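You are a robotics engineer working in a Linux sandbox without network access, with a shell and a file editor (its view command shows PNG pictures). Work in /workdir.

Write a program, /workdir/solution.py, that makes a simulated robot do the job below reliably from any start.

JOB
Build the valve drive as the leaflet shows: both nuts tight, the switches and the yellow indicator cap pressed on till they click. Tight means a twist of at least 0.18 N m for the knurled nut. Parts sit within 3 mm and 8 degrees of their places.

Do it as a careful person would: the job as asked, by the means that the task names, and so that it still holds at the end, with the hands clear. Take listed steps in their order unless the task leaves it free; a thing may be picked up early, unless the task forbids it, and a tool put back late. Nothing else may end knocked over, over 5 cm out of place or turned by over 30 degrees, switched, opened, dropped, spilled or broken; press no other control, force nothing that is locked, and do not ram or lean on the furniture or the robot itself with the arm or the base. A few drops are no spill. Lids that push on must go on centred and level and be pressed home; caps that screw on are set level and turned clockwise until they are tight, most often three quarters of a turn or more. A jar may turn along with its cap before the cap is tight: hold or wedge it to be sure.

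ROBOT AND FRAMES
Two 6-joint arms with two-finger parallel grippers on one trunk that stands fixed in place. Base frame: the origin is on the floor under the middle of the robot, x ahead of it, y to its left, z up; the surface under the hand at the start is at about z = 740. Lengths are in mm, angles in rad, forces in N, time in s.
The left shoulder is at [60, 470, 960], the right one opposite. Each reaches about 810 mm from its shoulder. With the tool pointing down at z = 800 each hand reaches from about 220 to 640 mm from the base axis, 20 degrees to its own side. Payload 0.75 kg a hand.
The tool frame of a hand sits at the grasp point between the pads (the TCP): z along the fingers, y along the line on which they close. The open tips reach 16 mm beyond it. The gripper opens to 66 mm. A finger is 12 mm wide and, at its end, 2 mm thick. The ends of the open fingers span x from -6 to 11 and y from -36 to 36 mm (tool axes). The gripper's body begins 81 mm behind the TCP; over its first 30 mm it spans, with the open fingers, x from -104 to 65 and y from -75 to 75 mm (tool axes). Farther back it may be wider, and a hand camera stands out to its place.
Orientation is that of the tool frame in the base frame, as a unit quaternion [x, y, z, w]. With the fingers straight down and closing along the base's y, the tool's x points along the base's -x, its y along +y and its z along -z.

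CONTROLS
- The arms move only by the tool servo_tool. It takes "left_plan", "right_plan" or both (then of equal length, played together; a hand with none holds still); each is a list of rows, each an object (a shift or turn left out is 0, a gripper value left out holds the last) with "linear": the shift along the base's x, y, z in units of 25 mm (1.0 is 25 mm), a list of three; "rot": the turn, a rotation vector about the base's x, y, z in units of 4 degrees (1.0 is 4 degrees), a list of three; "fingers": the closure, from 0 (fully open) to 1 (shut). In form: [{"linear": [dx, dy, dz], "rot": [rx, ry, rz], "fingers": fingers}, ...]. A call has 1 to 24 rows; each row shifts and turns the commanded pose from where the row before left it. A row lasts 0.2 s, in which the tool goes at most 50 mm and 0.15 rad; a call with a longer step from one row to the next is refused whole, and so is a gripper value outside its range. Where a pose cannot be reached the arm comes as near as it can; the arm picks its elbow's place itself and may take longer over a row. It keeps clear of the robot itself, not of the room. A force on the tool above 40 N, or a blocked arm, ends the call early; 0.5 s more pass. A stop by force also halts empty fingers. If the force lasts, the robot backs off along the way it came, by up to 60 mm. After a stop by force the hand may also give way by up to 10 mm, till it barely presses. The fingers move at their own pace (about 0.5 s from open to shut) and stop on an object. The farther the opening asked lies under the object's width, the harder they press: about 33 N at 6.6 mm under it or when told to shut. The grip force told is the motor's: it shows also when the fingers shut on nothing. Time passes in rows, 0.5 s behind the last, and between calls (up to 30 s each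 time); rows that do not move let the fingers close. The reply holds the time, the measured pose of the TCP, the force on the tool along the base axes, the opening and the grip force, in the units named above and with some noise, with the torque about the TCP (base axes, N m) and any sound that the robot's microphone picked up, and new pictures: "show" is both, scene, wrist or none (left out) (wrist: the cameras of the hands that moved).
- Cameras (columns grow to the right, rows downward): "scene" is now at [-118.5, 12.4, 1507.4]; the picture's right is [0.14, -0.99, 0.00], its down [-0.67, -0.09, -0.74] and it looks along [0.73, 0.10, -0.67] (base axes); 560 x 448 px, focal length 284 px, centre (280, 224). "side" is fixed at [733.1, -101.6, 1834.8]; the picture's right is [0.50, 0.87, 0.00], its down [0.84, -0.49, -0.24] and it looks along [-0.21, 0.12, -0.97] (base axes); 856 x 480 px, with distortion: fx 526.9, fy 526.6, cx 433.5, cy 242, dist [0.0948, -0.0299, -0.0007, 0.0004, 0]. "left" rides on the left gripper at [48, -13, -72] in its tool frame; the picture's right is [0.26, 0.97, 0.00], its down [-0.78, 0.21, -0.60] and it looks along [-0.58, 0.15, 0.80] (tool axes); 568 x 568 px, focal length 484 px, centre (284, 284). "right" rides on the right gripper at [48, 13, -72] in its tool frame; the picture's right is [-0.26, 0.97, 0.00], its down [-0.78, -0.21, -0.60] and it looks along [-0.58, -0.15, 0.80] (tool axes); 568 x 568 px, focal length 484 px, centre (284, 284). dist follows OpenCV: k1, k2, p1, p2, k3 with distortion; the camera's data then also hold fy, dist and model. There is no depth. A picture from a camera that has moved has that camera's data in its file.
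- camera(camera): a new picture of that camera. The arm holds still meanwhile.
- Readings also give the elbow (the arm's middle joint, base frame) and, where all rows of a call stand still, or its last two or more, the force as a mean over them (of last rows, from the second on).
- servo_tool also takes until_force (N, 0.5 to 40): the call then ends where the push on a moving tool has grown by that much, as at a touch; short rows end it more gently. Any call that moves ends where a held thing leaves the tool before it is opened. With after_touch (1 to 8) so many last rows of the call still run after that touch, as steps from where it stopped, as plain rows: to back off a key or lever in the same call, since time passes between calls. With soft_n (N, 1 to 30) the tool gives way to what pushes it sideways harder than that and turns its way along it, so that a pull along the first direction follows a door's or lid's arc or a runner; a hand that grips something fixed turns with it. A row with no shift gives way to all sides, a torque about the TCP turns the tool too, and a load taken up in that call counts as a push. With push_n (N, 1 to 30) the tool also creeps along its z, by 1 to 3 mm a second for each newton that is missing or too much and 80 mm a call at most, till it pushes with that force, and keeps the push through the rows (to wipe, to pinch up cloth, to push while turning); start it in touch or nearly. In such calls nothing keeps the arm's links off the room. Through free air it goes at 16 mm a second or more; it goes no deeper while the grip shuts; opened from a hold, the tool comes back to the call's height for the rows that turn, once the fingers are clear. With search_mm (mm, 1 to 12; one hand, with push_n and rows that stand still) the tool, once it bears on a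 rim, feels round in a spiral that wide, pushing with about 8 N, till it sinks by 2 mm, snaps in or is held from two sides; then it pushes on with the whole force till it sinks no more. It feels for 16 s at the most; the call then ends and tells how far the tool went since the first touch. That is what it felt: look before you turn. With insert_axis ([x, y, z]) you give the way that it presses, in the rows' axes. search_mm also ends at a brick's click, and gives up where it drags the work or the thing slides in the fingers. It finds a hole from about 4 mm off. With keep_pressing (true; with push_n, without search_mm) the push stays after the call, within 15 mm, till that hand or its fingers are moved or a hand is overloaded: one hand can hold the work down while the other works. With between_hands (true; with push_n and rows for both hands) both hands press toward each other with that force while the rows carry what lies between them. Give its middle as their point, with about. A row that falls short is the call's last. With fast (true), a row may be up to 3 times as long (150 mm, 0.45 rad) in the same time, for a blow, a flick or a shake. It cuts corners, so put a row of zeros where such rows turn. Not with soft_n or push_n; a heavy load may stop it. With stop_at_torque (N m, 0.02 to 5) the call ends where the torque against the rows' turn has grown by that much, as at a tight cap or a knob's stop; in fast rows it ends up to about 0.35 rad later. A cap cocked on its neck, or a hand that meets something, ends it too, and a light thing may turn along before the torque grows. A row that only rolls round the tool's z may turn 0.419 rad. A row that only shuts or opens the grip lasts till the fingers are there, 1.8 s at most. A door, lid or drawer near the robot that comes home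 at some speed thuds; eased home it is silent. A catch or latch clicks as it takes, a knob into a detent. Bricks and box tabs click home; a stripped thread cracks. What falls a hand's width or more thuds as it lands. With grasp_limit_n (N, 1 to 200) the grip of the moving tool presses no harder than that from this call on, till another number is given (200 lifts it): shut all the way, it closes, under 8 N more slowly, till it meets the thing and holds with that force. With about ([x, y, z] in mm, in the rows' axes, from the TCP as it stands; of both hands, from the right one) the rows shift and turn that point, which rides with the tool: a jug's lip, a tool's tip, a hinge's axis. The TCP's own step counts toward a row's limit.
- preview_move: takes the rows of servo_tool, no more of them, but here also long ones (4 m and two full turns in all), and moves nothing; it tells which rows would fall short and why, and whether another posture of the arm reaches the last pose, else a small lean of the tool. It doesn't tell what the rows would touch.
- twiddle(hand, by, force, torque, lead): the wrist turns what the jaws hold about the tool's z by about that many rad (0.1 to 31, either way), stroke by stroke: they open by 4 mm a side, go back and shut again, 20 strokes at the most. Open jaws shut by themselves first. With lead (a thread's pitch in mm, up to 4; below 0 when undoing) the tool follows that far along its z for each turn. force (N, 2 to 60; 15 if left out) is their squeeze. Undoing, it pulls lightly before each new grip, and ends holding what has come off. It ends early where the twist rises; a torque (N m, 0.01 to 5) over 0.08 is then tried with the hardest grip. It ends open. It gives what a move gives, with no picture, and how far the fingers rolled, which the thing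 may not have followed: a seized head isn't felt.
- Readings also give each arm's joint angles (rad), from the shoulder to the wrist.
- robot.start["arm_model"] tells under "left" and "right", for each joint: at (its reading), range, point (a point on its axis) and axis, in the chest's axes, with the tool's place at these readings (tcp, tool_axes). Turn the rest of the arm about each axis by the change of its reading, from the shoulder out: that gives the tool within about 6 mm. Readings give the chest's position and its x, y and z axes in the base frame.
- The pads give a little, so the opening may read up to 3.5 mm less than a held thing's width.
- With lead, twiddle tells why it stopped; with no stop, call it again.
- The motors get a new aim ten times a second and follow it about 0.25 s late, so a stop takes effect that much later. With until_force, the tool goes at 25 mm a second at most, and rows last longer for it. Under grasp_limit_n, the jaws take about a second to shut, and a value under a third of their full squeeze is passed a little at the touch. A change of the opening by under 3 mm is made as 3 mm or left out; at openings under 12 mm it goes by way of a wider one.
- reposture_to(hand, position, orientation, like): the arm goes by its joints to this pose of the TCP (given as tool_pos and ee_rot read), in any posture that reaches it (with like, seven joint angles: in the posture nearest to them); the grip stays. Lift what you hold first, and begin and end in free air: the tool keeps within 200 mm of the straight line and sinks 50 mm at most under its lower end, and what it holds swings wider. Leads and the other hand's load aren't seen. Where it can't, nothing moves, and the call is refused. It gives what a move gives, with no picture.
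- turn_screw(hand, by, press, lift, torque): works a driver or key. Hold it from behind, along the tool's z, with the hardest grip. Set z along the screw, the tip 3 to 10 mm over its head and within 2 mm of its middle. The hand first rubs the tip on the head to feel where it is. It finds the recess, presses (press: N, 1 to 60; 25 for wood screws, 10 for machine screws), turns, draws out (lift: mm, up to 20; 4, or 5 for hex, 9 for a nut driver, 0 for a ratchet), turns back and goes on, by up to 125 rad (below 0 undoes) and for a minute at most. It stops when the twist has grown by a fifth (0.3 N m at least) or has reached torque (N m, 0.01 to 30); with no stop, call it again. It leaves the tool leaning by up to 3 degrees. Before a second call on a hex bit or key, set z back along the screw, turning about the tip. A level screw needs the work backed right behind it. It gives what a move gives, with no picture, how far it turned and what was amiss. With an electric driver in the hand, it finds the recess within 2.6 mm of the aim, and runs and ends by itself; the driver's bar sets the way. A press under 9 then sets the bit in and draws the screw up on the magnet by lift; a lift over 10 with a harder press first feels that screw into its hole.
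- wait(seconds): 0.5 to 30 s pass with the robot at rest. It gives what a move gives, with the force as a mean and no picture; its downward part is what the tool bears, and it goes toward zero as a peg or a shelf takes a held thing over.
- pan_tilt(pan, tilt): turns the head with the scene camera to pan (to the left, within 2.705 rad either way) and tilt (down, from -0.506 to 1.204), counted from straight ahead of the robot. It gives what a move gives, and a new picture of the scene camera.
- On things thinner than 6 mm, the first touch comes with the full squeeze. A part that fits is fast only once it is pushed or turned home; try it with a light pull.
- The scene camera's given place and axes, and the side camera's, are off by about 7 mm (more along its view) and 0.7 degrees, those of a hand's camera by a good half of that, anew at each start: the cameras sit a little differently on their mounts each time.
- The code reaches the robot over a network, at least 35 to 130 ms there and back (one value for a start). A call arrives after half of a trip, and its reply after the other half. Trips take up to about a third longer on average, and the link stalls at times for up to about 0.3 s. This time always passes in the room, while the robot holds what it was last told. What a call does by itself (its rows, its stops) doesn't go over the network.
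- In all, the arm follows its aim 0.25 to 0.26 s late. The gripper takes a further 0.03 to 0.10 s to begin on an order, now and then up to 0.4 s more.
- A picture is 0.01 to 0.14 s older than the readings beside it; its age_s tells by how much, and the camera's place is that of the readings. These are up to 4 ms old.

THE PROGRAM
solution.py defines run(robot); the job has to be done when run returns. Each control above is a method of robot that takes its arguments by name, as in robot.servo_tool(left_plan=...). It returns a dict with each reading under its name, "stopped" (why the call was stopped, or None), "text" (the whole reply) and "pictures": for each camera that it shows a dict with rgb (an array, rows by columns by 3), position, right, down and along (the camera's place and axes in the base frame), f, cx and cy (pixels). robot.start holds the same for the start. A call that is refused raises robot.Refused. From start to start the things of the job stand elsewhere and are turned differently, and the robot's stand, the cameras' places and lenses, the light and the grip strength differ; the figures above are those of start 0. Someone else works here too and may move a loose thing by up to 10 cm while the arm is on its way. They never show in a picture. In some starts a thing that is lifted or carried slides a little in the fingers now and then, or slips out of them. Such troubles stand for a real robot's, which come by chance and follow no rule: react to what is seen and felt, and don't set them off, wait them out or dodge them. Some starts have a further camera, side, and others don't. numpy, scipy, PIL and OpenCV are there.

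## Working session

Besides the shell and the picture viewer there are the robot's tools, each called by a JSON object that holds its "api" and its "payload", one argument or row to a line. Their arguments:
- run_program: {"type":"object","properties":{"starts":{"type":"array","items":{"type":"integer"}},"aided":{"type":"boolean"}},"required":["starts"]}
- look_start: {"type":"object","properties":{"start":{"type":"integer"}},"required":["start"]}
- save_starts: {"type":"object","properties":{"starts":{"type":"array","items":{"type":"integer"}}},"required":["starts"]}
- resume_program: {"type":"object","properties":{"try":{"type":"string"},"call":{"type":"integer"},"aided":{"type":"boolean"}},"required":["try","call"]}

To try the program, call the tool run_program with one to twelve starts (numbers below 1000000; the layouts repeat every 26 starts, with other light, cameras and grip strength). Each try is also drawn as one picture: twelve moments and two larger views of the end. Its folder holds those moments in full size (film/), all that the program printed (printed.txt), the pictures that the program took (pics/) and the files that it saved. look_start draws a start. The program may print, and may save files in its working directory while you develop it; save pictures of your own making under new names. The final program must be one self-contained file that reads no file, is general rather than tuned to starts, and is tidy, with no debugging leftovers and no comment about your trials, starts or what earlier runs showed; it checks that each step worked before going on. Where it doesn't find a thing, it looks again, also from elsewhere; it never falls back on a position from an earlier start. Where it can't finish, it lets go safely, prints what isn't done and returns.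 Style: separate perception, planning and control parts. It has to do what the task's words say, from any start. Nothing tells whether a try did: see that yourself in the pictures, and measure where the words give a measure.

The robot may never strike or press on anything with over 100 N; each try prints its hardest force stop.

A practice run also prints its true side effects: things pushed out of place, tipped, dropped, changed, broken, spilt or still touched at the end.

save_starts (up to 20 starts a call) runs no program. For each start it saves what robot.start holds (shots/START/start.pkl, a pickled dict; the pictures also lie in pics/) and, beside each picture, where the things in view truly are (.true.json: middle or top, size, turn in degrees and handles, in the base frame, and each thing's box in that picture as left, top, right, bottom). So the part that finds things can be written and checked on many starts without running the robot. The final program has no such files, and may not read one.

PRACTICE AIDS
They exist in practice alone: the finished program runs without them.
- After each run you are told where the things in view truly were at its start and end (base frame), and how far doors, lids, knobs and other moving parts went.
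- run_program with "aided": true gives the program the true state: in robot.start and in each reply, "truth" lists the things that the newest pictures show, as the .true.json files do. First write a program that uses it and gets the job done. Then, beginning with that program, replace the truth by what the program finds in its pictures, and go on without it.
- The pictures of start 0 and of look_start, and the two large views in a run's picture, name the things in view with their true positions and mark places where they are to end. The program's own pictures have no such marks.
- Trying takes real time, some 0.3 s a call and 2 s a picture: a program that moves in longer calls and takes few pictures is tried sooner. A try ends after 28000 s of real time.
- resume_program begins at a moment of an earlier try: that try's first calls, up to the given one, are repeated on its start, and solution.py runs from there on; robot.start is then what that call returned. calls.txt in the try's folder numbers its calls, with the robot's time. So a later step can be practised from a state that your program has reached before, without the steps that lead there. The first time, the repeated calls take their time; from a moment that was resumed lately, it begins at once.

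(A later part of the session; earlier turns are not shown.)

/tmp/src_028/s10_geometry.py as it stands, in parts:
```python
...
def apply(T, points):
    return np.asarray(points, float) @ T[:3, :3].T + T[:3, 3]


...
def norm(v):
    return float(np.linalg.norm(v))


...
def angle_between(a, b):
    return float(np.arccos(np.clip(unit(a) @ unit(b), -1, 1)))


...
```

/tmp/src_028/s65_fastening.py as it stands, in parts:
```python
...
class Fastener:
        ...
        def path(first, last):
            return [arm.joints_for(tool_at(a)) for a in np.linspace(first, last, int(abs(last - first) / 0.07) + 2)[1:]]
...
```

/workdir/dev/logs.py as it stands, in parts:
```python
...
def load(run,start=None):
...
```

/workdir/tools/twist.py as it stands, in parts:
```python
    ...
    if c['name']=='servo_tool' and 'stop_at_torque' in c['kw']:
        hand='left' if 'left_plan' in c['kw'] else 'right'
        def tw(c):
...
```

```bash
cd /workdir; rm -rf /tmp/src_029; cp -r src /tmp/src_029; grep -H "SETBACK\|stopped in free\|anew" runs/029_*/notes.txt | sed 's/runs.029_start//; s/.notes.txt//' | cut -c1-170; for s in 112 129; do echo; echo "--- $s"; sed -n '/== top plate/,$p' runs/029_start$s/notes.txt | grep -v "^ \|Traceback" | cut -c1-160 | head -50; done
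```

```text
106:195 278s SETBACK the top plate slipped out of the fingers
106:222 320s anew False True False
106:229 333s SETBACK the top plate cannot be put on as it is held
106:557 1006s anew False False True
108:62 100s SETBACK the white gear is not where it was
110:121 175s anew False True True
110:122 177s SETBACK the yellow gear cannot be put on as it is held
110:621 976s anew False False True
111:103 152s SETBACK the white gear is not where it was
111:155 222s anew False True True
111:166 236s anew False False True
111:171 242s SETBACK the yellow gear cannot be put on as it is held
111:315 446s SETBACK the top plate cannot be gripped as planned
111:373 541s anew False False False
112:221 316s SETBACK the top plate slipped out of the fingers
112:340 487s SETBACK the top plate was not found
115:559 942s SETBACK the fingers did not get round the switch
117:546 922s SETBACK the fingers did not get round the switch
118:91 134s anew True False True
118:195 273s SETBACK the top plate cannot be gripped as planned
118:259 384s SETBACK the top plate slipped out of the fingers
118:275 410s anew True False True
122:121 179s anew False True True
122:122 181s SETBACK the red gear cannot be put on as it is held
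122:218 311s anew False False False
122:232 332s anew False False False
122:258 374s SETBACK the fingers did not get round the top plate
123:629 1026s SETBACK the indicator cap is not where it was
126:82 126s SETBACK the white gear is not where it was
126:154 228s SETBACK the output wheel is not where it was
126:481 849s SETBACK the fingers did not get round the switch
126:594 1024s SETBACK the green cam is not in its place
129:207 308s SETBACK no hand can bring the top plate to its seat
129:213 319s SETBACK no hand can bring the top plate to its seat
129:224 340s SETBACK the fingers did not get round the top plate
129:228 351s SETBACK no hand can bring the top plate to its seat
129:239 371s SETBACK the fingers did not get round the top plate

--- 112
193 262s == top plate
193 262s transfer right False lean 30.66 [ 640.2 -128.3  755.7]
197 273s look [ 0.  -2.8 -1.4 -0.1 -0.1  0.1] 0.69
200 278s closed 51.30 52 [0.2 0.2 0.3 0.  0.  0.3]
202 279s in hand 0.69 [-0.1 -0.3 -0.2 -0.3 -0.7  0.2] 51.30
204 285s in hand 0.70 [-0.2 -0.4 -0.1 -0.1 -0.8 -0. ] 51.30
206 288s down 1.50 [ 0.9 -0.2 -0.3  0.2 -0.1 -0. ]
207 289s down 4.00 [ 1.   0.2 -0.3  0.3  0.  -0.3]
211 294s transfer left True lean 3.52 [358.2  60.8 744.6]
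215 306s look [-0.1 -2.1 -0.4 -0.6 -0.2  0. ] 0.73
218 310s closed 51.30 52 [ 0.8  1.3 -0.1  0.1 -0.  -0.1]
220 312s in hand 0.67 [ 0.5  0.1 -0.9  0.5  0.1 -0.1] 51.30
221 316s SETBACK the top plate slipped out of the fingers
224 319s casting 4 True 0.86 294.93 [-0.6 -0.4  0.6  0.  -0.  -0.2]
340 487s SETBACK the top plate was not found
342 490s casting 4 True 0.79 361.82 [ 0.1  0.2  0.1  0.1 -0.1  0. ]
RuntimeError: setbacks


--- 129
183 265s == top plate
188 277s drag right 32.00 [-34.2 -20.7  -0. ]
199 293s drag right 32.00 [-26.9 -29.6  -0. ]
207 308s SETBACK no hand can bring the top plate to its seat
209 312s casting 4 True 0.79 356.71 [ 0.5 -0.6 -0.8 -0.  -0.2  0.1]
213 319s SETBACK no hand can bring the top plate to its seat
215 323s casting 4 True 0.79 357.65 [-0.3  0.3 -0.4  0.  -0.1  0. ]
217 326s transfer right False lean 43.63 [ 638.9 -156.6  756.6]
219 333s look [ 1.1  1.1 -0.5  0.6 -0.6  0.1] 0.78
223 338s at grasp [ 3.   0.8  3.7  0.2 -0.1 -0.6] [1.5 1.7 1.2]
224 340s SETBACK the fingers did not get round the top plate
226 344s casting 4 True 0.78 347.53 [ 0.2 -0.   0.   0.  -0.  -0. ]
228 351s SETBACK no hand can bring the top plate to its seat
230 354s casting 4 True 0.79 356.07 [ 0.2  0.  -0.2  0.  -0.   0. ]
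232 358s transfer right False lean 43.66 [ 638.6 -156.5  756.6]
234 364s look [ 1.7  0.9 -0.6  0.7 -0.5  0.1] 0.76
238 369s at grasp [ 0.2  2.   2.4 -0.1  0.2  0.4] [3.2 5.1 5.2]
239 371s SETBACK the fingers did not get round the top plate
241 375s casting 4 True 0.79 362.82 [-0.1  0.1  0.3  0.  -0.   0. ]
RuntimeError: setbacks
```

```bash
cd /workdir; cat tools/shots.py | head -30; cat tools/calls.py; python3 tools/calls.py 29 112 218 224; python3 tools/shots.py 29 112 220,224,226,228,230,232 0.8 3
```

```text
"shots.py RUN START n1,n2,... [scale] [cols]: pictures at these calls with the believed things drawn"
import sys; sys.path.insert(0,'/workdir/dev')
from logs import *
def room_at(sh):
    room=Room(copy.deepcopy(sh['cal'])); room.casting_found=True
    room.trays={k:Thing(tray_body(k),T,quality=.8) for k,T in sh['trays'].items()}
    room.edge=pose([min([T[0,3] for T in sh['trays'].values()] or [400])-215,0,740])
    if sh['leaflet'] is not None: room.leaflet=Thing(leaflet_body(),sh['leaflet'])
    for n,T in sh['parts']: room.parts.append(Thing(BYNAME[n].body,T,BYNAME[n],.8))
    for i in sh['fitted']:
        p=Thing(STEPS[i].kind.body,pose(),STEPS[i].kind); room.parts.append(p); room.fit(STEPS[i],p)
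    return room
if __name__=='__main__':
    D=load(int(sys.argv[1]),int(sys.argv[2])); ns=list(map(int,sys.argv[3].split(','))); sc=float(sys.argv[4]) if len(sys.argv)>4 else .8; ims=[]
    for n in ns:
        sh=min(D['shots'],key=lambda s:abs(s['n']-n)); p=pic_of(sh); room=room_at(sh); b=inv(p.camera)
        items=[(t.body,b@t.pose,(0,0,255) if t.kind else (0,255,0)) for t in room.things() if t.kind or t.body is room.assembly] if len(sys.argv)<7 else []
        ims.append(overlay(p,items,sc,text='%d %s %s'%(sh['n'],sh['h'],sh['stack'][2] if len(sh['stack'])>2 else '')))
    sheet(ims,int(sys.argv[5]) if len(sys.argv)>5 else 3)
import sys; sys.path.insert(0,'/workdir/dev')
from logs import *
D=load(int(sys.argv[1]),int(sys.argv[2])); a,b=int(sys.argv[3]),int(sys.argv[4]); cal=Calibration(); prev={}
for c in D['calls']:
    for h in HANDS:
        if h+'_plan' in c['kw'] or c['kw'].get('hand')==h:
            q=inverse(h,reading(c,h)); cal.state=c['state']; T=cal.tool(h,q); lead=inverse(h,c['cmd'][h])-q-lag_of(q)[0]
            if a<=c['n']<=b:
                print(c['n'],h[0],'%-8s'%[s for s in c['stack'] if s not in('play','follow','move','<genexpr>','g')][0][:8],len(c['kw'].get(h+'_plan',[])),'tip',apply(T,TIP),'dq',np.round((q-prev.get(h,q))*1e3).astype(int),'lead',np.round(lead*1e3).astype(int),'F',np.round(c['r'][h+'_force']).astype(int),c['r'][h+'_gripper_width'],(c['r']['stopped'] or '')[:70],c['r'].get('heard',''))
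            prev[h]=q
    if c['name']=='camera' and a<=c['n']<=b: print(c['n'],'camera',c['stack'][3:5])
print(q.round(2))
218 l grip     1 tip [359.   59.4 739.6] dq [-1  0  0 -1 -2  0] lead [ 3 18  3  3 -4  0] F [-4  6  6] 51.3  
219 l pick     5 tip [358.2  60.3 766.4] dq [  0 -52  -4   0  63   0] lead [  1 -16  -5  -3  -1   5] F [ 4 -6 -6] 51.3  
220 camera ['pick', 'bring']
221 l travel   14 tip [517.2 127.9 872.5] dq [-280  113 -593  -70  485  810] lead [-1 16 -5 -2 -1  4] F [ 3 -2  0] 0.0 stopped in row 12 (left hand): the held thing left the tool; the comma 
222 l sync     0 tip [517.4 127.9 872.5] dq [ 0  1 -1  0  0 -2] lead [ 0  0  1  0 -2  3] F [ 4 -2 -1] 0.0  
223 l travel   6 tip [452.  155.8 922.4] dq [  23 -357  468   36 -143 -370] lead [  3 -12   3  -1  -4  -2] F [ 9 -8  0] 66.0  
224 camera ['view', 'relocate_casting']
[-0.  -0.4  2.1 -0.   1.4 -0.1]
```

View /tmp/m.png

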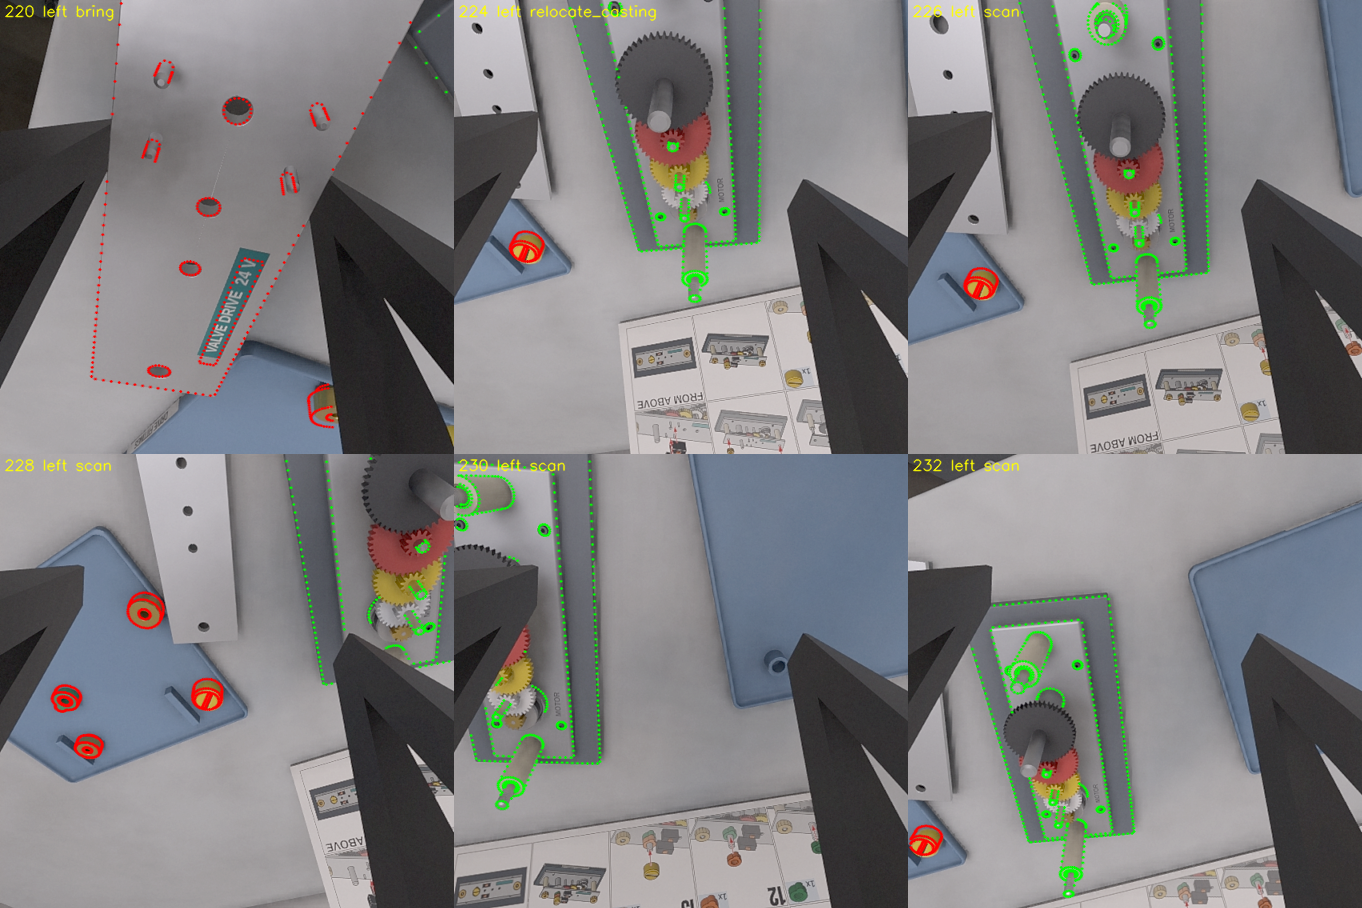

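```bash
cd /workdir; cat > tools/slips.py <<'E'
"slips.py: every slip-out and in-hand slide in the logged runs"
import sys; sys.path.insert(0,'/workdir/dev')
from logs import *
for r in map(int,sys.argv[1:]):
    for D in load(r):
        notes=D['notes']; step=''; out=[]
        for i,l in enumerate(notes):
            w=l.split()
            if len(w)<3: continue
            if w[2]=='==': step=' '.join(w[3:])
            if 'slipped out' in l:
                n=int(w[0]); c=next(c for c in D['calls'] if c['n']==n); sh=[s for s in D['shots'] if s['n']<n and s['held']][-1:]
                h='left' if 'left_plan' in c['kw'] else 'right'
                tip=apply(inv(sh[0]['in_hand']),TIP).round(1) if sh else None
                lean=angle_between((inv(sh[0]['in_hand']))[:3,2],-Z)/DEG if sh else 0
                out.append('  OUT %s n%d %s rows %d %s tip %s lean %.0f'%(step,n,[s for s in c['stack'] if s not in('play','follow','move','g')][:2],len(c['kw'].get(h+'_plan',[])),(c['r']['stopped'] or '')[:18],tip,lean))
            if w[2]=='in' and '[' in l:
                g=np.array(l[l.index('[')+1:l.index(']')].split(),float)
                if float(w[4])>.5 and (norm(g[:3])>2.5 or abs(g[4])>4): out.append('  slide %s n%s %s'%(step[:8],w[0],g.round().astype(int).tolist()))
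        print(r,D['start'],len(out)); print('\n'.join(out[:9])) if out else None
E
python3 tools/slips.py 26 27 29 | grep -v "^2. [0-9]* 0$" | cut -c1-170
```

```text
26 27 1
  slide switch n498 [-1, 0, 4, -2, 3, 0]
26 32 2
  slide white ge n92 [-3, 0, 3, 0, -12, 0]
  slide yellow g n152 [-2, 0, 3, 0, -10, 0]
26 48 2
  slide yellow g n135 [-3, 0, 1, 0, -11, 0]
  slide output w n202 [2, 0, 4, 1, -1, 0]
26 49 2
  slide white ge n72 [1, -2, -3, 8, -1, 1]
  slide white ge n74 [-2, 2, 3, -8, 0, -1]
26 56 4
  slide red gear n127 [-2, 0, 1, 0, -8, 0]
  slide top plat n295 [0, 0, 0, 0, -14, 0]
  slide green ca n737 [-5, 0, 1, 0, -2, 8]
  slide orange c n782 [0, 0, 2, -11, 5, -8]
26 57 1
  slide sleeve n207 [-2, 0, 2, 0, -3, 0]
26 60 2
  slide nut n264 [0, 0, -1, 0, 4, 0]
  slide nut n268 [0, 0, -1, 0, 4, 0]
26 63 5
  slide sleeve n150 [0, 0, 2, 0, 0, 0]
  slide sleeve n152 [0, 0, 2, 0, 0, 0]
  slide nut n249 [0, 1, 5, -4, -1, 1]
  slide nut n425 [2, -1, 4, 0, 0, 0]
  OUT nut n427 ['travel', 'bring_over'] rows 3 stopped in row 3 ( tip [ 0.8 -0.   4.6] lean 0
26 77 2
  slide top plat n272 [1, 0, 0, 0, 6, 0]
  slide switch n525 [-1, 0, -1, 0, 6, 0]
27 102 2
  slide nut n312 [0, 0, 3, 1, -1, 0]
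  slide nut n314 [-1, 0, 5, 0, -1, 0]
27 80 10
  slide motor n48 [2, 0, -3, 0, 0, 0]
  slide motor n65 [-1, 0, 1, 0, -6, 0]
  slide motor n105 [2, 0, -2, 0, 1, 0]
  slide motor n165 [0, 0, -1, 0, -4, 0]
  slide motor n182 [2, 0, -2, 0, 1, 0]
  slide motor n212 [-1, 0, -1, 0, -10, 0]
  slide motor n231 [2, 0, -3, 0, 1, 0]
  slide motor n281 [-1, 0, 0, 0, -4, 0]
  slide motor n305 [2, 0, -2, 0, 1, 0]
27 85 6
  slide yellow g n148 [-1, 0, 1, 0, -5, 0]
  slide yellow g n151 [0, 0, 2, 0, -4, 0]
  slide yellow g n185 [-3, 0, 1, 0, -1, 0]
  slide red gear n222 [-2, 0, 1, 0, -7, 0]
  slide sleeve n311 [3, 0, -2, 0, 4, 0]
  OUT top plate n365 ['travel', 'set_down'] rows 23 stopped in row 7 ( tip [-23.2  -2.1  -6.6] lean 42
27 87 2
  slide switch n537 [2, 0, -1, 0, 10, 0]
  slide switch n540 [-1, 1, 4, -2, 0, -1]
27 93 6
  slide sleeve n211 [-5, 0, 4, 0, -5, 0]
  slide sleeve n258 [0, 0, -2, 0, 0, 0]
  slide nut n314 [-5, -2, 2, 1, 9, -2]
  slide nut n316 [1, -2, 8, 0, 3, 1]
  slide nut n343 [0, 0, 3, 1, 2, 0]
  slide nut n346 [0, 0, 2, 1, 2, 0]
27 94 3
  slide switch n535 [-1, 0, 3, 1, 2, 0]
  slide switch n586 [1, 0, 2, 1, 6, 1]
  slide switch n588 [-1, 0, 4, 0, 0, 0]
27 96 3
  slide switch n1004 [1, 0, 0, 0, 8, -1]
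  slide switch n1045 [0, 0, 4, 0, 3, 0]
  slide switch n1047 [1, 0, -3, 0, 0, 0]
27 97 2
  slide motor n78 [-1, 0, -1, 0, -4, 0]
  slide switch n561 [-1, 0, 2, 0, -1, 0]
29 106 5
  slide sleeve n138 [-2, -1, -2, 2, 0, 0]
  slide sleeve n140 [-2, -1, -2, 2, 0, 0]
  slide sleeve n142 [-2, -1, -1, 2, 0, 0]
  OUT top plate n195 ['pick', 'bring'] rows 5 stopped in row 5 ( tip [-27.   -0.   -2.6] lean 4
  slide top plat n222 [1, 0, -1, 0, 7, 0]
29 108 1
  slide switch n540 [0, 0, 4, 0, -1, 0]
29 110 2
  slide yellow g n110 [-1, 0, 2, 0, 0, 0]
  slide yellow g n121 [-3, 0, 3, 0, -7, 0]
29 111 2
  slide yellow g n155 [-3, 0, 2, 0, -10, 0]
  slide yellow g n171 [-2, 0, 1, 1, -9, -1]
29 112 1
  OUT top plate n221 ['travel', 'bring_over'] rows 14 stopped in row 12  tip [ 0.8 -0.   1.3] lean 4
29 115 2
  slide yellow g n90 [-1, 0, 2, 0, 0, 0]
  slide switch n543 [-1, 0, 3, 0, 11, 0]
29 118 5
  OUT top plate n259 ['travel', 'bring_over'] rows 18 stopped in row 4 ( tip [ 1.3 -0.  -1.2] lean 20
  slide top plat n284 [1, 0, 6, 0, -1, 0]
  slide nut n316 [2, 0, 4, 0, -3, 0]
  slide green ca n640 [-2, 0, 2, 0, 0, 0]
  slide green ca n642 [-2, 0, 2, 0, 0, 0]
29 122 3
  slide red gear n121 [-3, 0, 1, 0, -7, 0]
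  slide sleeve n206 [2, 0, -1, 1, 8, -1]
  slide top plat n289 [2, 0, 2, 0, 5, 0]
29 123 2
  slide switch n455 [1, 0, -2, 2, 5, 0]
  slide switch n458 [-1, 0, 4, 1, 1, 1]
29 126 2
  slide output w n190 [2, 0, 1, 0, 1, 0]
  slide output w n192 [2, 0, 1, 0, 1, 0]
```

```bash
cd /workdir; for a in "106 183 235" "118 186 300"; do set -- $a; echo "--- $1"; awk -v a=$2 -v b=$3 '$1>=a && $1<=b' runs/029_start$1/notes.txt | cut -c1-150; done; python3 tools/calls.py 29 106 191 196;  python3 tools/calls.py 29 118 254 260; python3 tools/shots.py 29 118 250,258,262,284 0.7 4; cp /tmp/m.png /tmp/m1.png;  python3 tools/shots.py 29 106 190,198,200,222 0.7 4; python3 - <<'E'
import cv2,numpy as np
cv2.imwrite('/tmp/m.png',np.vstack([cv2.imread('/tmp/m1.png'),cv2.imread('/tmp/m.png')]))
E
```

```text
--- 106
183 260s down 1.50 [-0.3  0.   0.6  0.   0.2 -0.1]
187 264s transfer right True lean 30.24 [ 355.2 -230.2  755.6]
189 269s look [ 0.2  0.   0.   1.   0.3 -0. ] 0.75
194 276s closed 51.60 52 [ 1.7 -0.8 -0.1 -0.3 -0.1  0. ]
195 278s SETBACK the top plate slipped out of the fingers
198 281s casting 4 True 0.83 234.87 [ 0.1 -1.   0.3 -0.2 -0.   0.1]
200 285s transfer right True lean 34.19 [ 354.5 -230.3  755.5]
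202 290s look [ 0.1 -0.4 -0.  -0.2 -0.3 -0.1] 0.76
206 295s closed 51.70 52 [-1.5 -0.  -0.5 -0.1  0.3 -0. ]
208 297s in hand 0.56 [-0.2 -0.1  0.4  0.1 -0.3  0.1] 51.70
211 305s in hand 0.59 [-0.2  0.   0.8  0.9  0.2  0.6] 51.70
211 305s casting 0 True 0.88 27.36 [-4.4  4.8  0.4  0.7  0.4 -0.2]
212 307s lower 40.50 [-2.1 -1.4 39.  -0.2  0.6 -0.1] [ -8.6 -16.9   0.4] 
213 307s in hand 0.58 [-0.3  0.1  0.8  0.5  0.   0.4] 51.70
213 307s casting 0 True 0.91 60.03 [-5.1  3.4  1.1  0.   0.8 -0.1]
215 310s aim 0 [-0.2  1.4 39.8  0.4 -0.1  0.1]
216 312s lower 27.50 [ 0.2  0.8 33.6  0.1 -0.4  0.1] [0.7 2.7 5.9] 
217 313s helped [-3.2  0.5 26.9 -0.2  0.3  0.4] [2.2 5.9 8.2]
218 315s lower 12.00 [ 2.3  2.4 27.6  0.2 -0.9  0.4] [ -7.6 -16.3   9. ] 
219 316s helped [ 0.4  2.1 27.1 -0.2 -0.6  0.4] [ 3.1  8.1 12.6]
220 319s lower 45.50 [-2.3  0.1 44.9 -0.2  0.6 -0.1] [ 2.2  5.9 -4.9] 
221 320s lower 40.50 [-2.5 -1.  35.6 -0.3  0.4  0.2] [-2.3 -5.5 -0.6] 
222 320s in hand 0.59 [ 0.8  0.2 -0.7  0.1  6.9  0.1] 51.70
222 320s casting 0 False 0.12 2.97 [ 2.7  2.2  0.4  0.3 -0.2  0.1]
222 320s anew False True False
223 322s lower 7.87 [-2.1  0.2  7.  -0.2  0.9  0.2] [-0.1 -0.3 -6.8] 
225 328s casting 4 False 0.00 0.00 [0. 0. 0. 0. 0. 0.]
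225 328s casting 18 False 0.00 0.00 [0. 0. 0. 0. 0. 0.]
227 330s casting 4 False 0.81 14.54 [ 6.  -5.6 -0.3 -0.1 -0.   1. ]
229 333s casting 4 False 0.92 12.83 [ 4.6 -2.4  0.3 -0.  -0.1  0.5]
229 333s SETBACK the top plate cannot be put on as it is held
232 340s in hand 0.61 [ 0.1 -0.  -0.4 -0.2  0.  -0.1] 51.70
234 342s down 1.50 [ 1.6  0.4 -1.5  0.2 -0.1  0.4]
235 344s down 4.00 [ 1.6  0.5 -1.6  0.3 -0.1  0.3]
--- 118
186 254s helped [-3.1  2.  56.  -0.1  1.1 -0. ] [2.  0.5 6.9]
187 257s lower -2.00 [ 1.3  1.7  0.2  0.3 -0.2 -0.2] [-4.7  3.8  4.7] 
191 261s casting 0 False 0.00 0.00 [0. 0. 0. 0. 0. 0.]
191 261s casting 8 False 0.00 0.00 [0. 0. 0. 0. 0. 0.]
191 261s seen 0.52 [ 0.4  1.2 -0.6  0.4  0.2  0. ]
191 261s == top plate
191 261s transfer right False lean 45.37 [ 661.5 -178.3  759.3]
195 273s look [ 0.3 -0.6 -0.5 -0.1  0.9  0.2] 0.81
195 273s SETBACK the top plate cannot be gripped as planned
197 276s casting 4 True 0.77 342.48 [-0.  -0.4  0.3 -0.1  0.1  0. ]
197 276s transfer right False lean 48.98 [ 661.4 -178.8  758.6]
199 283s look [ 0.1  0.1 -0.4 -0.1 -0.3 -0. ] 0.79
202 287s closed 51.30 52 [ 1.8 -0.4 -0.4 -0.  -0.2 -0.3]
204 289s in hand 0.78 [-0.2 -0.2  1.  -0.   0.  -0.4] 51.30
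206 292s in hand 0.80 [-0.  -0.2  0.7 -0.1  0.1 -0.4] 51.30
208 294s down 1.50 [ 1.7 -0.6 -0.8  0.1 -0.2 -0.1]
209 295s down 4.00 [ 1.9 -0.4 -0.8  0.2 -0.2 -0.4]
213 300s transfer right False lean 31.75 [ 636.5 -230.9  759.8]
216 309s look [ 0.4  0.5  1.   0.5 -1.2 -0.3] 0.84
219 314s closed 51.30 52 [ 0.7  1.   0.2  0.1 -0.2 -0.2]
221 316s in hand 0.70 [ 0.9 -0.1 -0.  -0.3  0.  -0.4] 51.30
224 326s in hand 0.65 [ 0.7 -0.2  0.2 -0.1  0.  -0.2] 51.30
226 329s down 1.50 [ 0.5  0.5  1.3  0.3  0.1 -0.1]
230 333s transfer left False lean 20.07 [467.2 -20.3 745.9]
234 347s look [ 0.2  0.6 -1.8  0.6 -0.2 -0.1] 0.77
239 353s closed 51.60 52 [-0.8  0.1  0.2  0.3  0.1 -0.1]
241 355s in hand 0.70 [-0.6  0.2 -0.3 -0.1 -0.8 -0.3] 51.60
243 360s in hand 0.79 [-0.6  0.2 -0.2 -0.  -0.8 -0.3] 51.60
245 363s down 1.50 [ 0.9 -0.9  2.3  0.  -0.3 -0.1]
249 367s transfer left True lean 21.77 [579.9 415.  755.7]
252 375s look [ 0.1  0.   0.3  0.2 -0.9  0.1] 0.70
256 380s closed 51.30 52 [-0.1 -0.4 -0.9  0.1 -0.2 -0.1]
258 381s in hand 0.68 [ 0.1  0.1  0.  -0.3  0.1  0.1] 51.30
259 384s SETBACK the top plate slipped out of the fingers
262 389s casting 4 True 0.85 284.28 [-0.6  0.7  0.2  0.1  0.1 -0. ]
264 392s transfer left True lean 21.88 [572.7 416.9 756. ]
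266 396s look [ 0.8  0.9 -0.4  0.2 -0.1 -0.1] 0.71
269 401s closed 51.30 52 [ 0.9  0.4 -0.9  0.3 -0.1 -0.1]
271 403s in hand 0.67 [-0.1  0.1  0.  -0.4  0.  -0. ] 51.30
273 408s in hand 0.66 [-0.1  0.1  0.  -0.2  0.  -0. ] 51.30
273 408s casting 0 True 0.95 14.22 [-0.1 -0.5  0.1 -0.1  0.   0.1]
274 410s lower 40.50 [ 1.7 -2.3 49.2 -0.1 -0.6 -0.1] [ 8.  -8.7 -0.4] 
275 410s in hand 0.65 [-0.1  0.1 -0.  -0.1  0.1 -0.1] 51.30
275 410s casting 0 True 0.96 14.33 [-0.1 -0.1 -0.  -0.   0.   0.1]
275 410s anew True False True
276 412s lower -3.96 [ -1.4   0.9 -10.    0.2   0.5  -0. ] [-13.8  11.3  -1.8] 
278 414s casting 4 False 0.86 50.36 [-0.1  0.2 -0.5 -0.   0.1 -0.2]
278 414s casting 18 False 0.85 49.99 [-0.1  0.2 -0.5 -0.   0.1 -0.2]
280 416s casting 4 False 0.00 0.00 [0. 0. 0. 0. 0. 0.]
280 416s casting 18 False 0.00 0.00 [0. 0. 0. 0. 0. 0.]
282 419s casting 4 True 0.78 123.74 [ 0.3  0.1 -0.9  0.   0.1 -0. ]
284 422s in hand 0.66 [ 1.   0.1  5.8  0.2 -1.4  0.1] 51.30
284 422s casting 0 True 0.96 15.29 [-0.1 -0.4  0.1 -0.   0.   0.1]
286 424s in hand 0.68 [-0.2  0.   0.2 -0.2 -0.1  0.1] 51.30
286 424s casting 0 True 0.98 14.71 [ 0.   0.1 -0.   0.   0.   0. ]
287 426s lower 40.50 [ 0.3  0.5 40.9 -0.  -0.   0.2] [-0.8  0.8  1.5] 
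288 426s in hand 0.70 [ 0.  0.  0.  0. -0.  0.] 51.30
288 426s casting 0 True 0.98 14.70 [-0.   0.2 -0.1  0.   0.   0.1]
288 426s aim 1 [ 0.   0.5 41.1 -0.3 -0.   0.1]
289 428s lower 27.50 [-0.4  0.1 29.  -0.3  0.   0.2] [ 3.1 -2.2  2.7] 
290 429s lower 12.00 [-1.   0.7 13.9 -0.3  0.   0.3] [ 2.1 -1.1  2.4] 
291 430s lower -2.00 [-0.4  0.2 -0.2 -0.3 -0.1  0.2] [ 3.5 -2.   3.6] 
295 435s casting 0 True 0.94 71.23 [-0.4 -0.   0.2 -0.   0.   0. ]
295 435s seen 0.66 [-0.3 -0.1 -0.6 -0.  -0.3  0.1]
295 435s == nut
295 435s transfer right True lean 35.83 [ 537.3 -213.1  751.9]
299 444s look [ 0.2 -1.7 -0.4 -0.6  0.3 -0. ] 0.84
191 r pick     5 tip [ 377.6 -218.   748.4] dq [  3  37  38  -1 -74  -5] lead [ 3  9 21  2 -8 -4] F [4 2 7] 60.6  
192 r settle   1 tip [ 377.5 -218.2  748.4] dq [ 1 -1  2 -2 -2  0] lead [ 2 10 11  3 10 -4] F [6 4 4] 60.6  
193 r settle   1 tip [ 377.5 -218.1  748.4] dq [-1  1 -1  2  1 -2] lead [ 2  8 14  3  9 -3] F [11  8  2] 60.6  
194 r grip     1 tip [ 377.1 -219.4  748.4] dq [ 0 -2  5 -4 -1  1] lead [ 2 10  9  7 10 -4] F [7 5 2] 51.6  
195 r pick     5 tip [ 376.1 -219.9  775.9] dq [ -1 -54   5   1  55   2] lead [  2 -20  11   1   3   1] F [-3 -2  0] 0.0 stopped in row 5 (right hand): the held thing left the tool; the comma 
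196 r sync     0 tip [ 376.1 -219.9  776. ] dq [0 0 0 0 0 0] lead [ 0 -2  2  1  2 -2] F [-4 -3 -1] 0.0  
[-0.  -0.4  2.1 -0.   1.4 -0.1]
254 l pick     4 tip [580.  414.9 749.7] dq [ -6  43  32  -8 -70  22] lead [-6 18  8 -5 -7 -7] F [ 2 -1  3] 60.6  
255 l settle   1 tip [580.1 416.6 748.8] dq [-2 -1  5 -4 -7 -4] lead [-5 18  2 -3  0 -4] F [ 2 -2  2] 60.6  
256 l grip     1 tip [580.1 416.9 748.4] dq [ 0  2 -2 -1  2 -1] lead [-5 16  4 -2 -2 -3] F [ 8 -4  6] 51.3  
257 l pick     5 tip [579.4 417.2 773. ] dq [ -3 -43  -8  15  53 -28] lead [ -1 -23   3  -2  -1   3] F [ 0 -1 -7] 51.3  
258 camera ['pick', 'bring']
259 l travel   18 tip [570.3 388.4 892.1] dq [  49 -212  -31   42  184 -213] lead [  420   287  -445   135  -188 -1080] F [ 3 -1  0] 0.0 stopped in row 4 (left hand): the held thing left the tool; the comman 
260 l sync     0 tip [570.3 388.3 892. ] dq [0 0 0 0 0 0] lead [-1 -1  4 -1 -3  0] F [ 3  0 -1] 0.0  
[-0.1 -0.4  2.1 -0.   1.4 -0.1]
```

View /tmp/m.png

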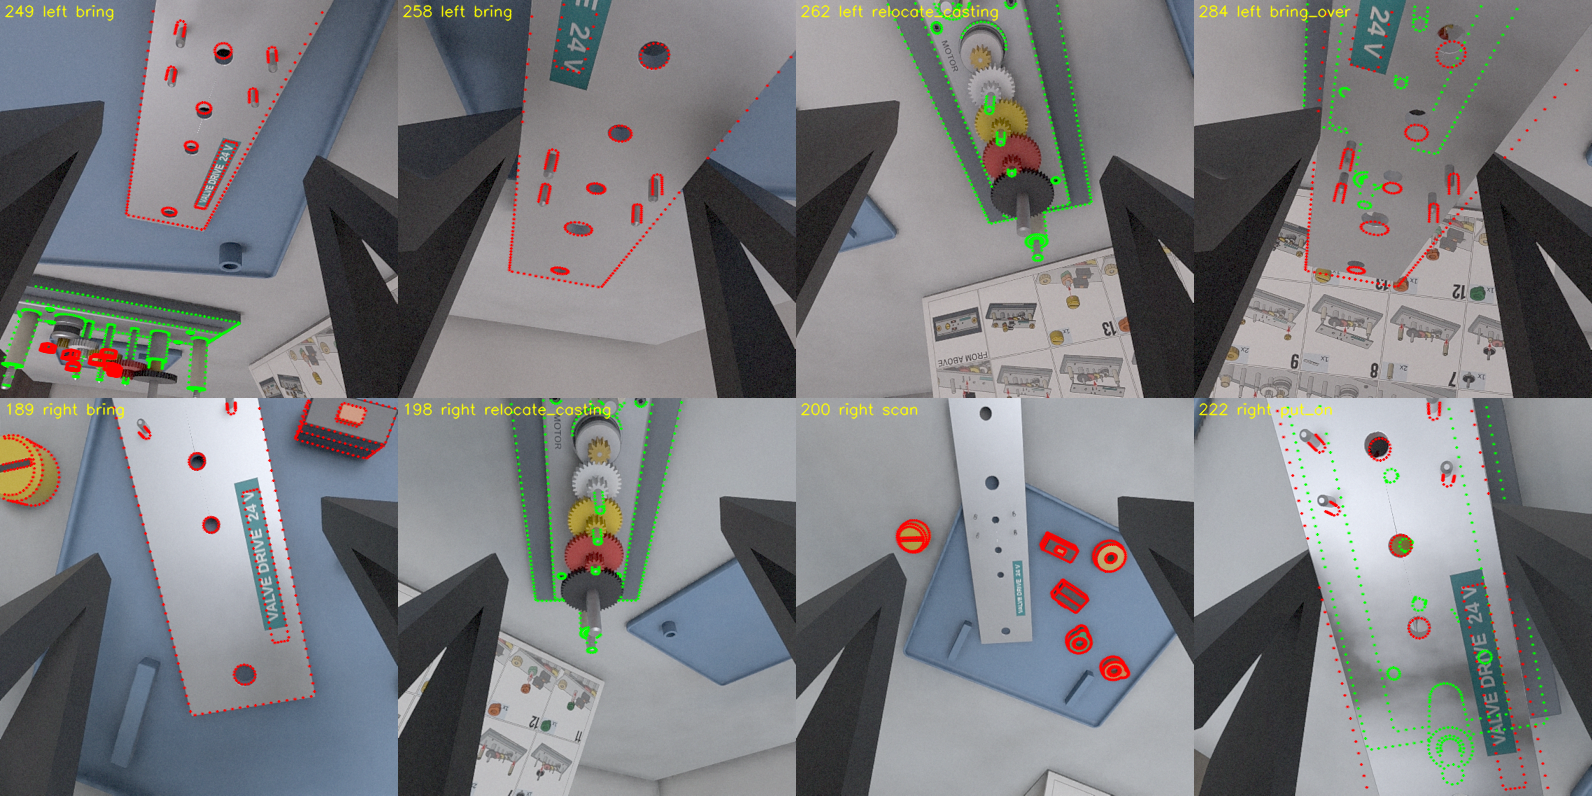

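```bash
cd /workdir; python3 tools/calls.py 29 129 186 204 | cut -c1-150; python3 tools/shots.py 29 129 186,195,197,206,219,234 0.8 3; sed -n '/^def tray_body/,/^def leaflet/p' src/s20*; grep -h "drag\|top plate" runs/026_start51/notes.txt runs/025_start77/notes.txt runs/026_start77/notes.txt 2>/dev/null | head
```

```text
186 r travel   13 tip [ 539.  -191.1  939.3] dq [  561  1081 -1259    -3   102    77] lead [  0  12  11  -1 -12   5] F [-13  -7  -3] 65.9  
187 camera ['view', 'examine']
188 r travel   8 tip [ 647.4 -124.9  783.4] dq [  -1  325    7   22 -792  -65] lead [ -6  22   5   5 -13 -11] F [-4 -1  2] 50.0  
189 r drag     4 tip [ 651.8 -124.3  759.2] dq [ -2  53 -16  -2 -51  -1] lead [ -6  25   1   8 -15 -13] F [-6 -3  4] 50.0  
190 r settle   1 tip [ 651.7 -125.6  756. ] dq [ -3   5   0   8  -2 -10] lead [-3 25  0 -3 -7  1] F [-5 -4  3] 50.0  
191 r settle   1 tip [ 651.5 -125.7  755.5] dq [ 0  0  2  0 -2  0] lead [-2 26 -2 -2 -5  1] F [-2  0  3] 50.0  
192 r drag     12 tip [ 617.7 -145.7  759.9] dq [  -1 -173  342    9 -180   -9] lead [-4 -5  3 -1 -4 -4] F [12  8 -4] 50.0  
193 r drag     4 tip [ 620.6 -144.3  760.8] dq [ -1   9 -22   1  13   5] lead [ -2  26 -10  -4   0  -1] F [-10  -6   4] 50.0  
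194 r drag     6 tip [ 619.7 -144.4  796.4] dq [  0 -71  11   1  56  -3] lead [ -2  -4 -15  -5  -2   9] F [ 8  5 -5] 50.0  
195 r travel   8 tip [ 532.7 -192.7  939.2] dq [   8  -24 -555  -33 1184   98] lead [ -3 -23  18  -3  -8  -7] F [ 0 -1 -4] 65.9  
196 camera ['view', 'scan']
197 r travel   3 tip [ 544.  -188.1  934. ] dq [   1  -96  195  -10 -222  -14] lead [ -3 -22  15   1  -4  -4] F [18 10  1] 65.9  
198 camera ['view', 'examine']
199 r travel   8 tip [ 640.4 -124.5  781. ] dq [ -50  302   37  278 -747 -539] lead [  2  31 -10   3 -11  -3] F [-2  0  2] 50.0  
200 r drag     4 tip [ 643.2 -121.9  754.1] dq [  1  58 -17  20 -52 -25] lead [  5  30 -13  -3  -9   2] F [-9 -5  4] 50.0  
201 r drag     11 tip [ 615.4 -145.4  760.4] dq [ -14 -165  319   81 -153 -110] lead [ -8  -4   0   7  -5 -14] F [12  8 -4] 50.0  
202 r drag     4 tip [ 617.8 -145.4  759.5] dq [ -1   8 -13  -5   2   5] lead [  5  30 -21  -8   6  11] F [-10  -4   5] 50.0  
203 r drag     6 tip [ 619.5 -144.9  796.4] dq [  1 -67   1 -38  52  42] lead [ 0 -7 -7  6 -4 -5] F [ 9  4 -5] 50.0  
204 r travel   8 tip [ 521.3 -207.9  923.3] dq [  49 -277  -41 -328  748  629] lead [  2 -18  -6  -4   7   4] F [ 4  1 -4] 65.9  
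[-0.  -0.4  2.1 -0.1  1.4 -0.1]
def tray_body(side):
    """The rim and the rests of a tray; its floor is left out."""
    body = Body()
    for s in (-1, 1):
        body.box((s * 101, s * 105), (-119, 119), (0, TRAY_RIM)).box((-105, 105), (s * 115, s * 119), (0, TRAY_RIM))
        if side == "right":
            xs, ys = (37, 89), (s * 67, s * 75)
            body.box(xs, ys, (0, RIB_TOP)).rectangle(xs, ys, RIB_TOP, (12, 2))
    if side == "left":
        body.cylinder(67, -79, 8.4, 0, TUBE_TOP).circle(67, -79, TUBE_TOP, 8.4, 16).circle(67, -79, TUBE_TOP, 5.5, 16)
    body.rectangle((-105, 105), (-119, 119), TRAY_RIM, (36, 40))
    return body.rectangle((-101, 101), (-115, 115), TRAY_RIM, (24, 26), 0.4)


@functools.lru_cache(None)
def tray_relief(side):
    """The tray's heights on a millimetre grid that reaches 125 mm from its middle."""
    cells = np.stack(np.meshgrid(np.arange(-125, 126), np.arange(-125, 126), [0], indexing="ij"), -1)[:, :, 0]
    relief = TRAY_FLOOR * (np.abs(cells[..., :2]) <= [105, 119]).all(-1)
    for top in (TRAY_RIM, RIB_TOP, TUBE_TOP):
        relief[tray_body(side).distance(cells + (top - 1) * Z) <= 0] = top
    return relief


def leaflet_body():
181 244s == top plate
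186 257s drag right 32.00 [-23.8 -14.7  -0. ]
190 262s SETBACK the fingers did not get behind the top plate
195 274s drag right 32.00 [-13.9  -7.9  -0. ]
199 278s SETBACK the fingers did not get behind the top plate
204 290s drag right 32.00 [-24.5 -13.5  -0. ]
208 294s SETBACK the fingers did not get behind the top plate
213 308s drag right 32.00 [-35.8 -17.9  -0. ]
222 326s drag right 32.00 [-27.4 -29.1  -0. ]
```

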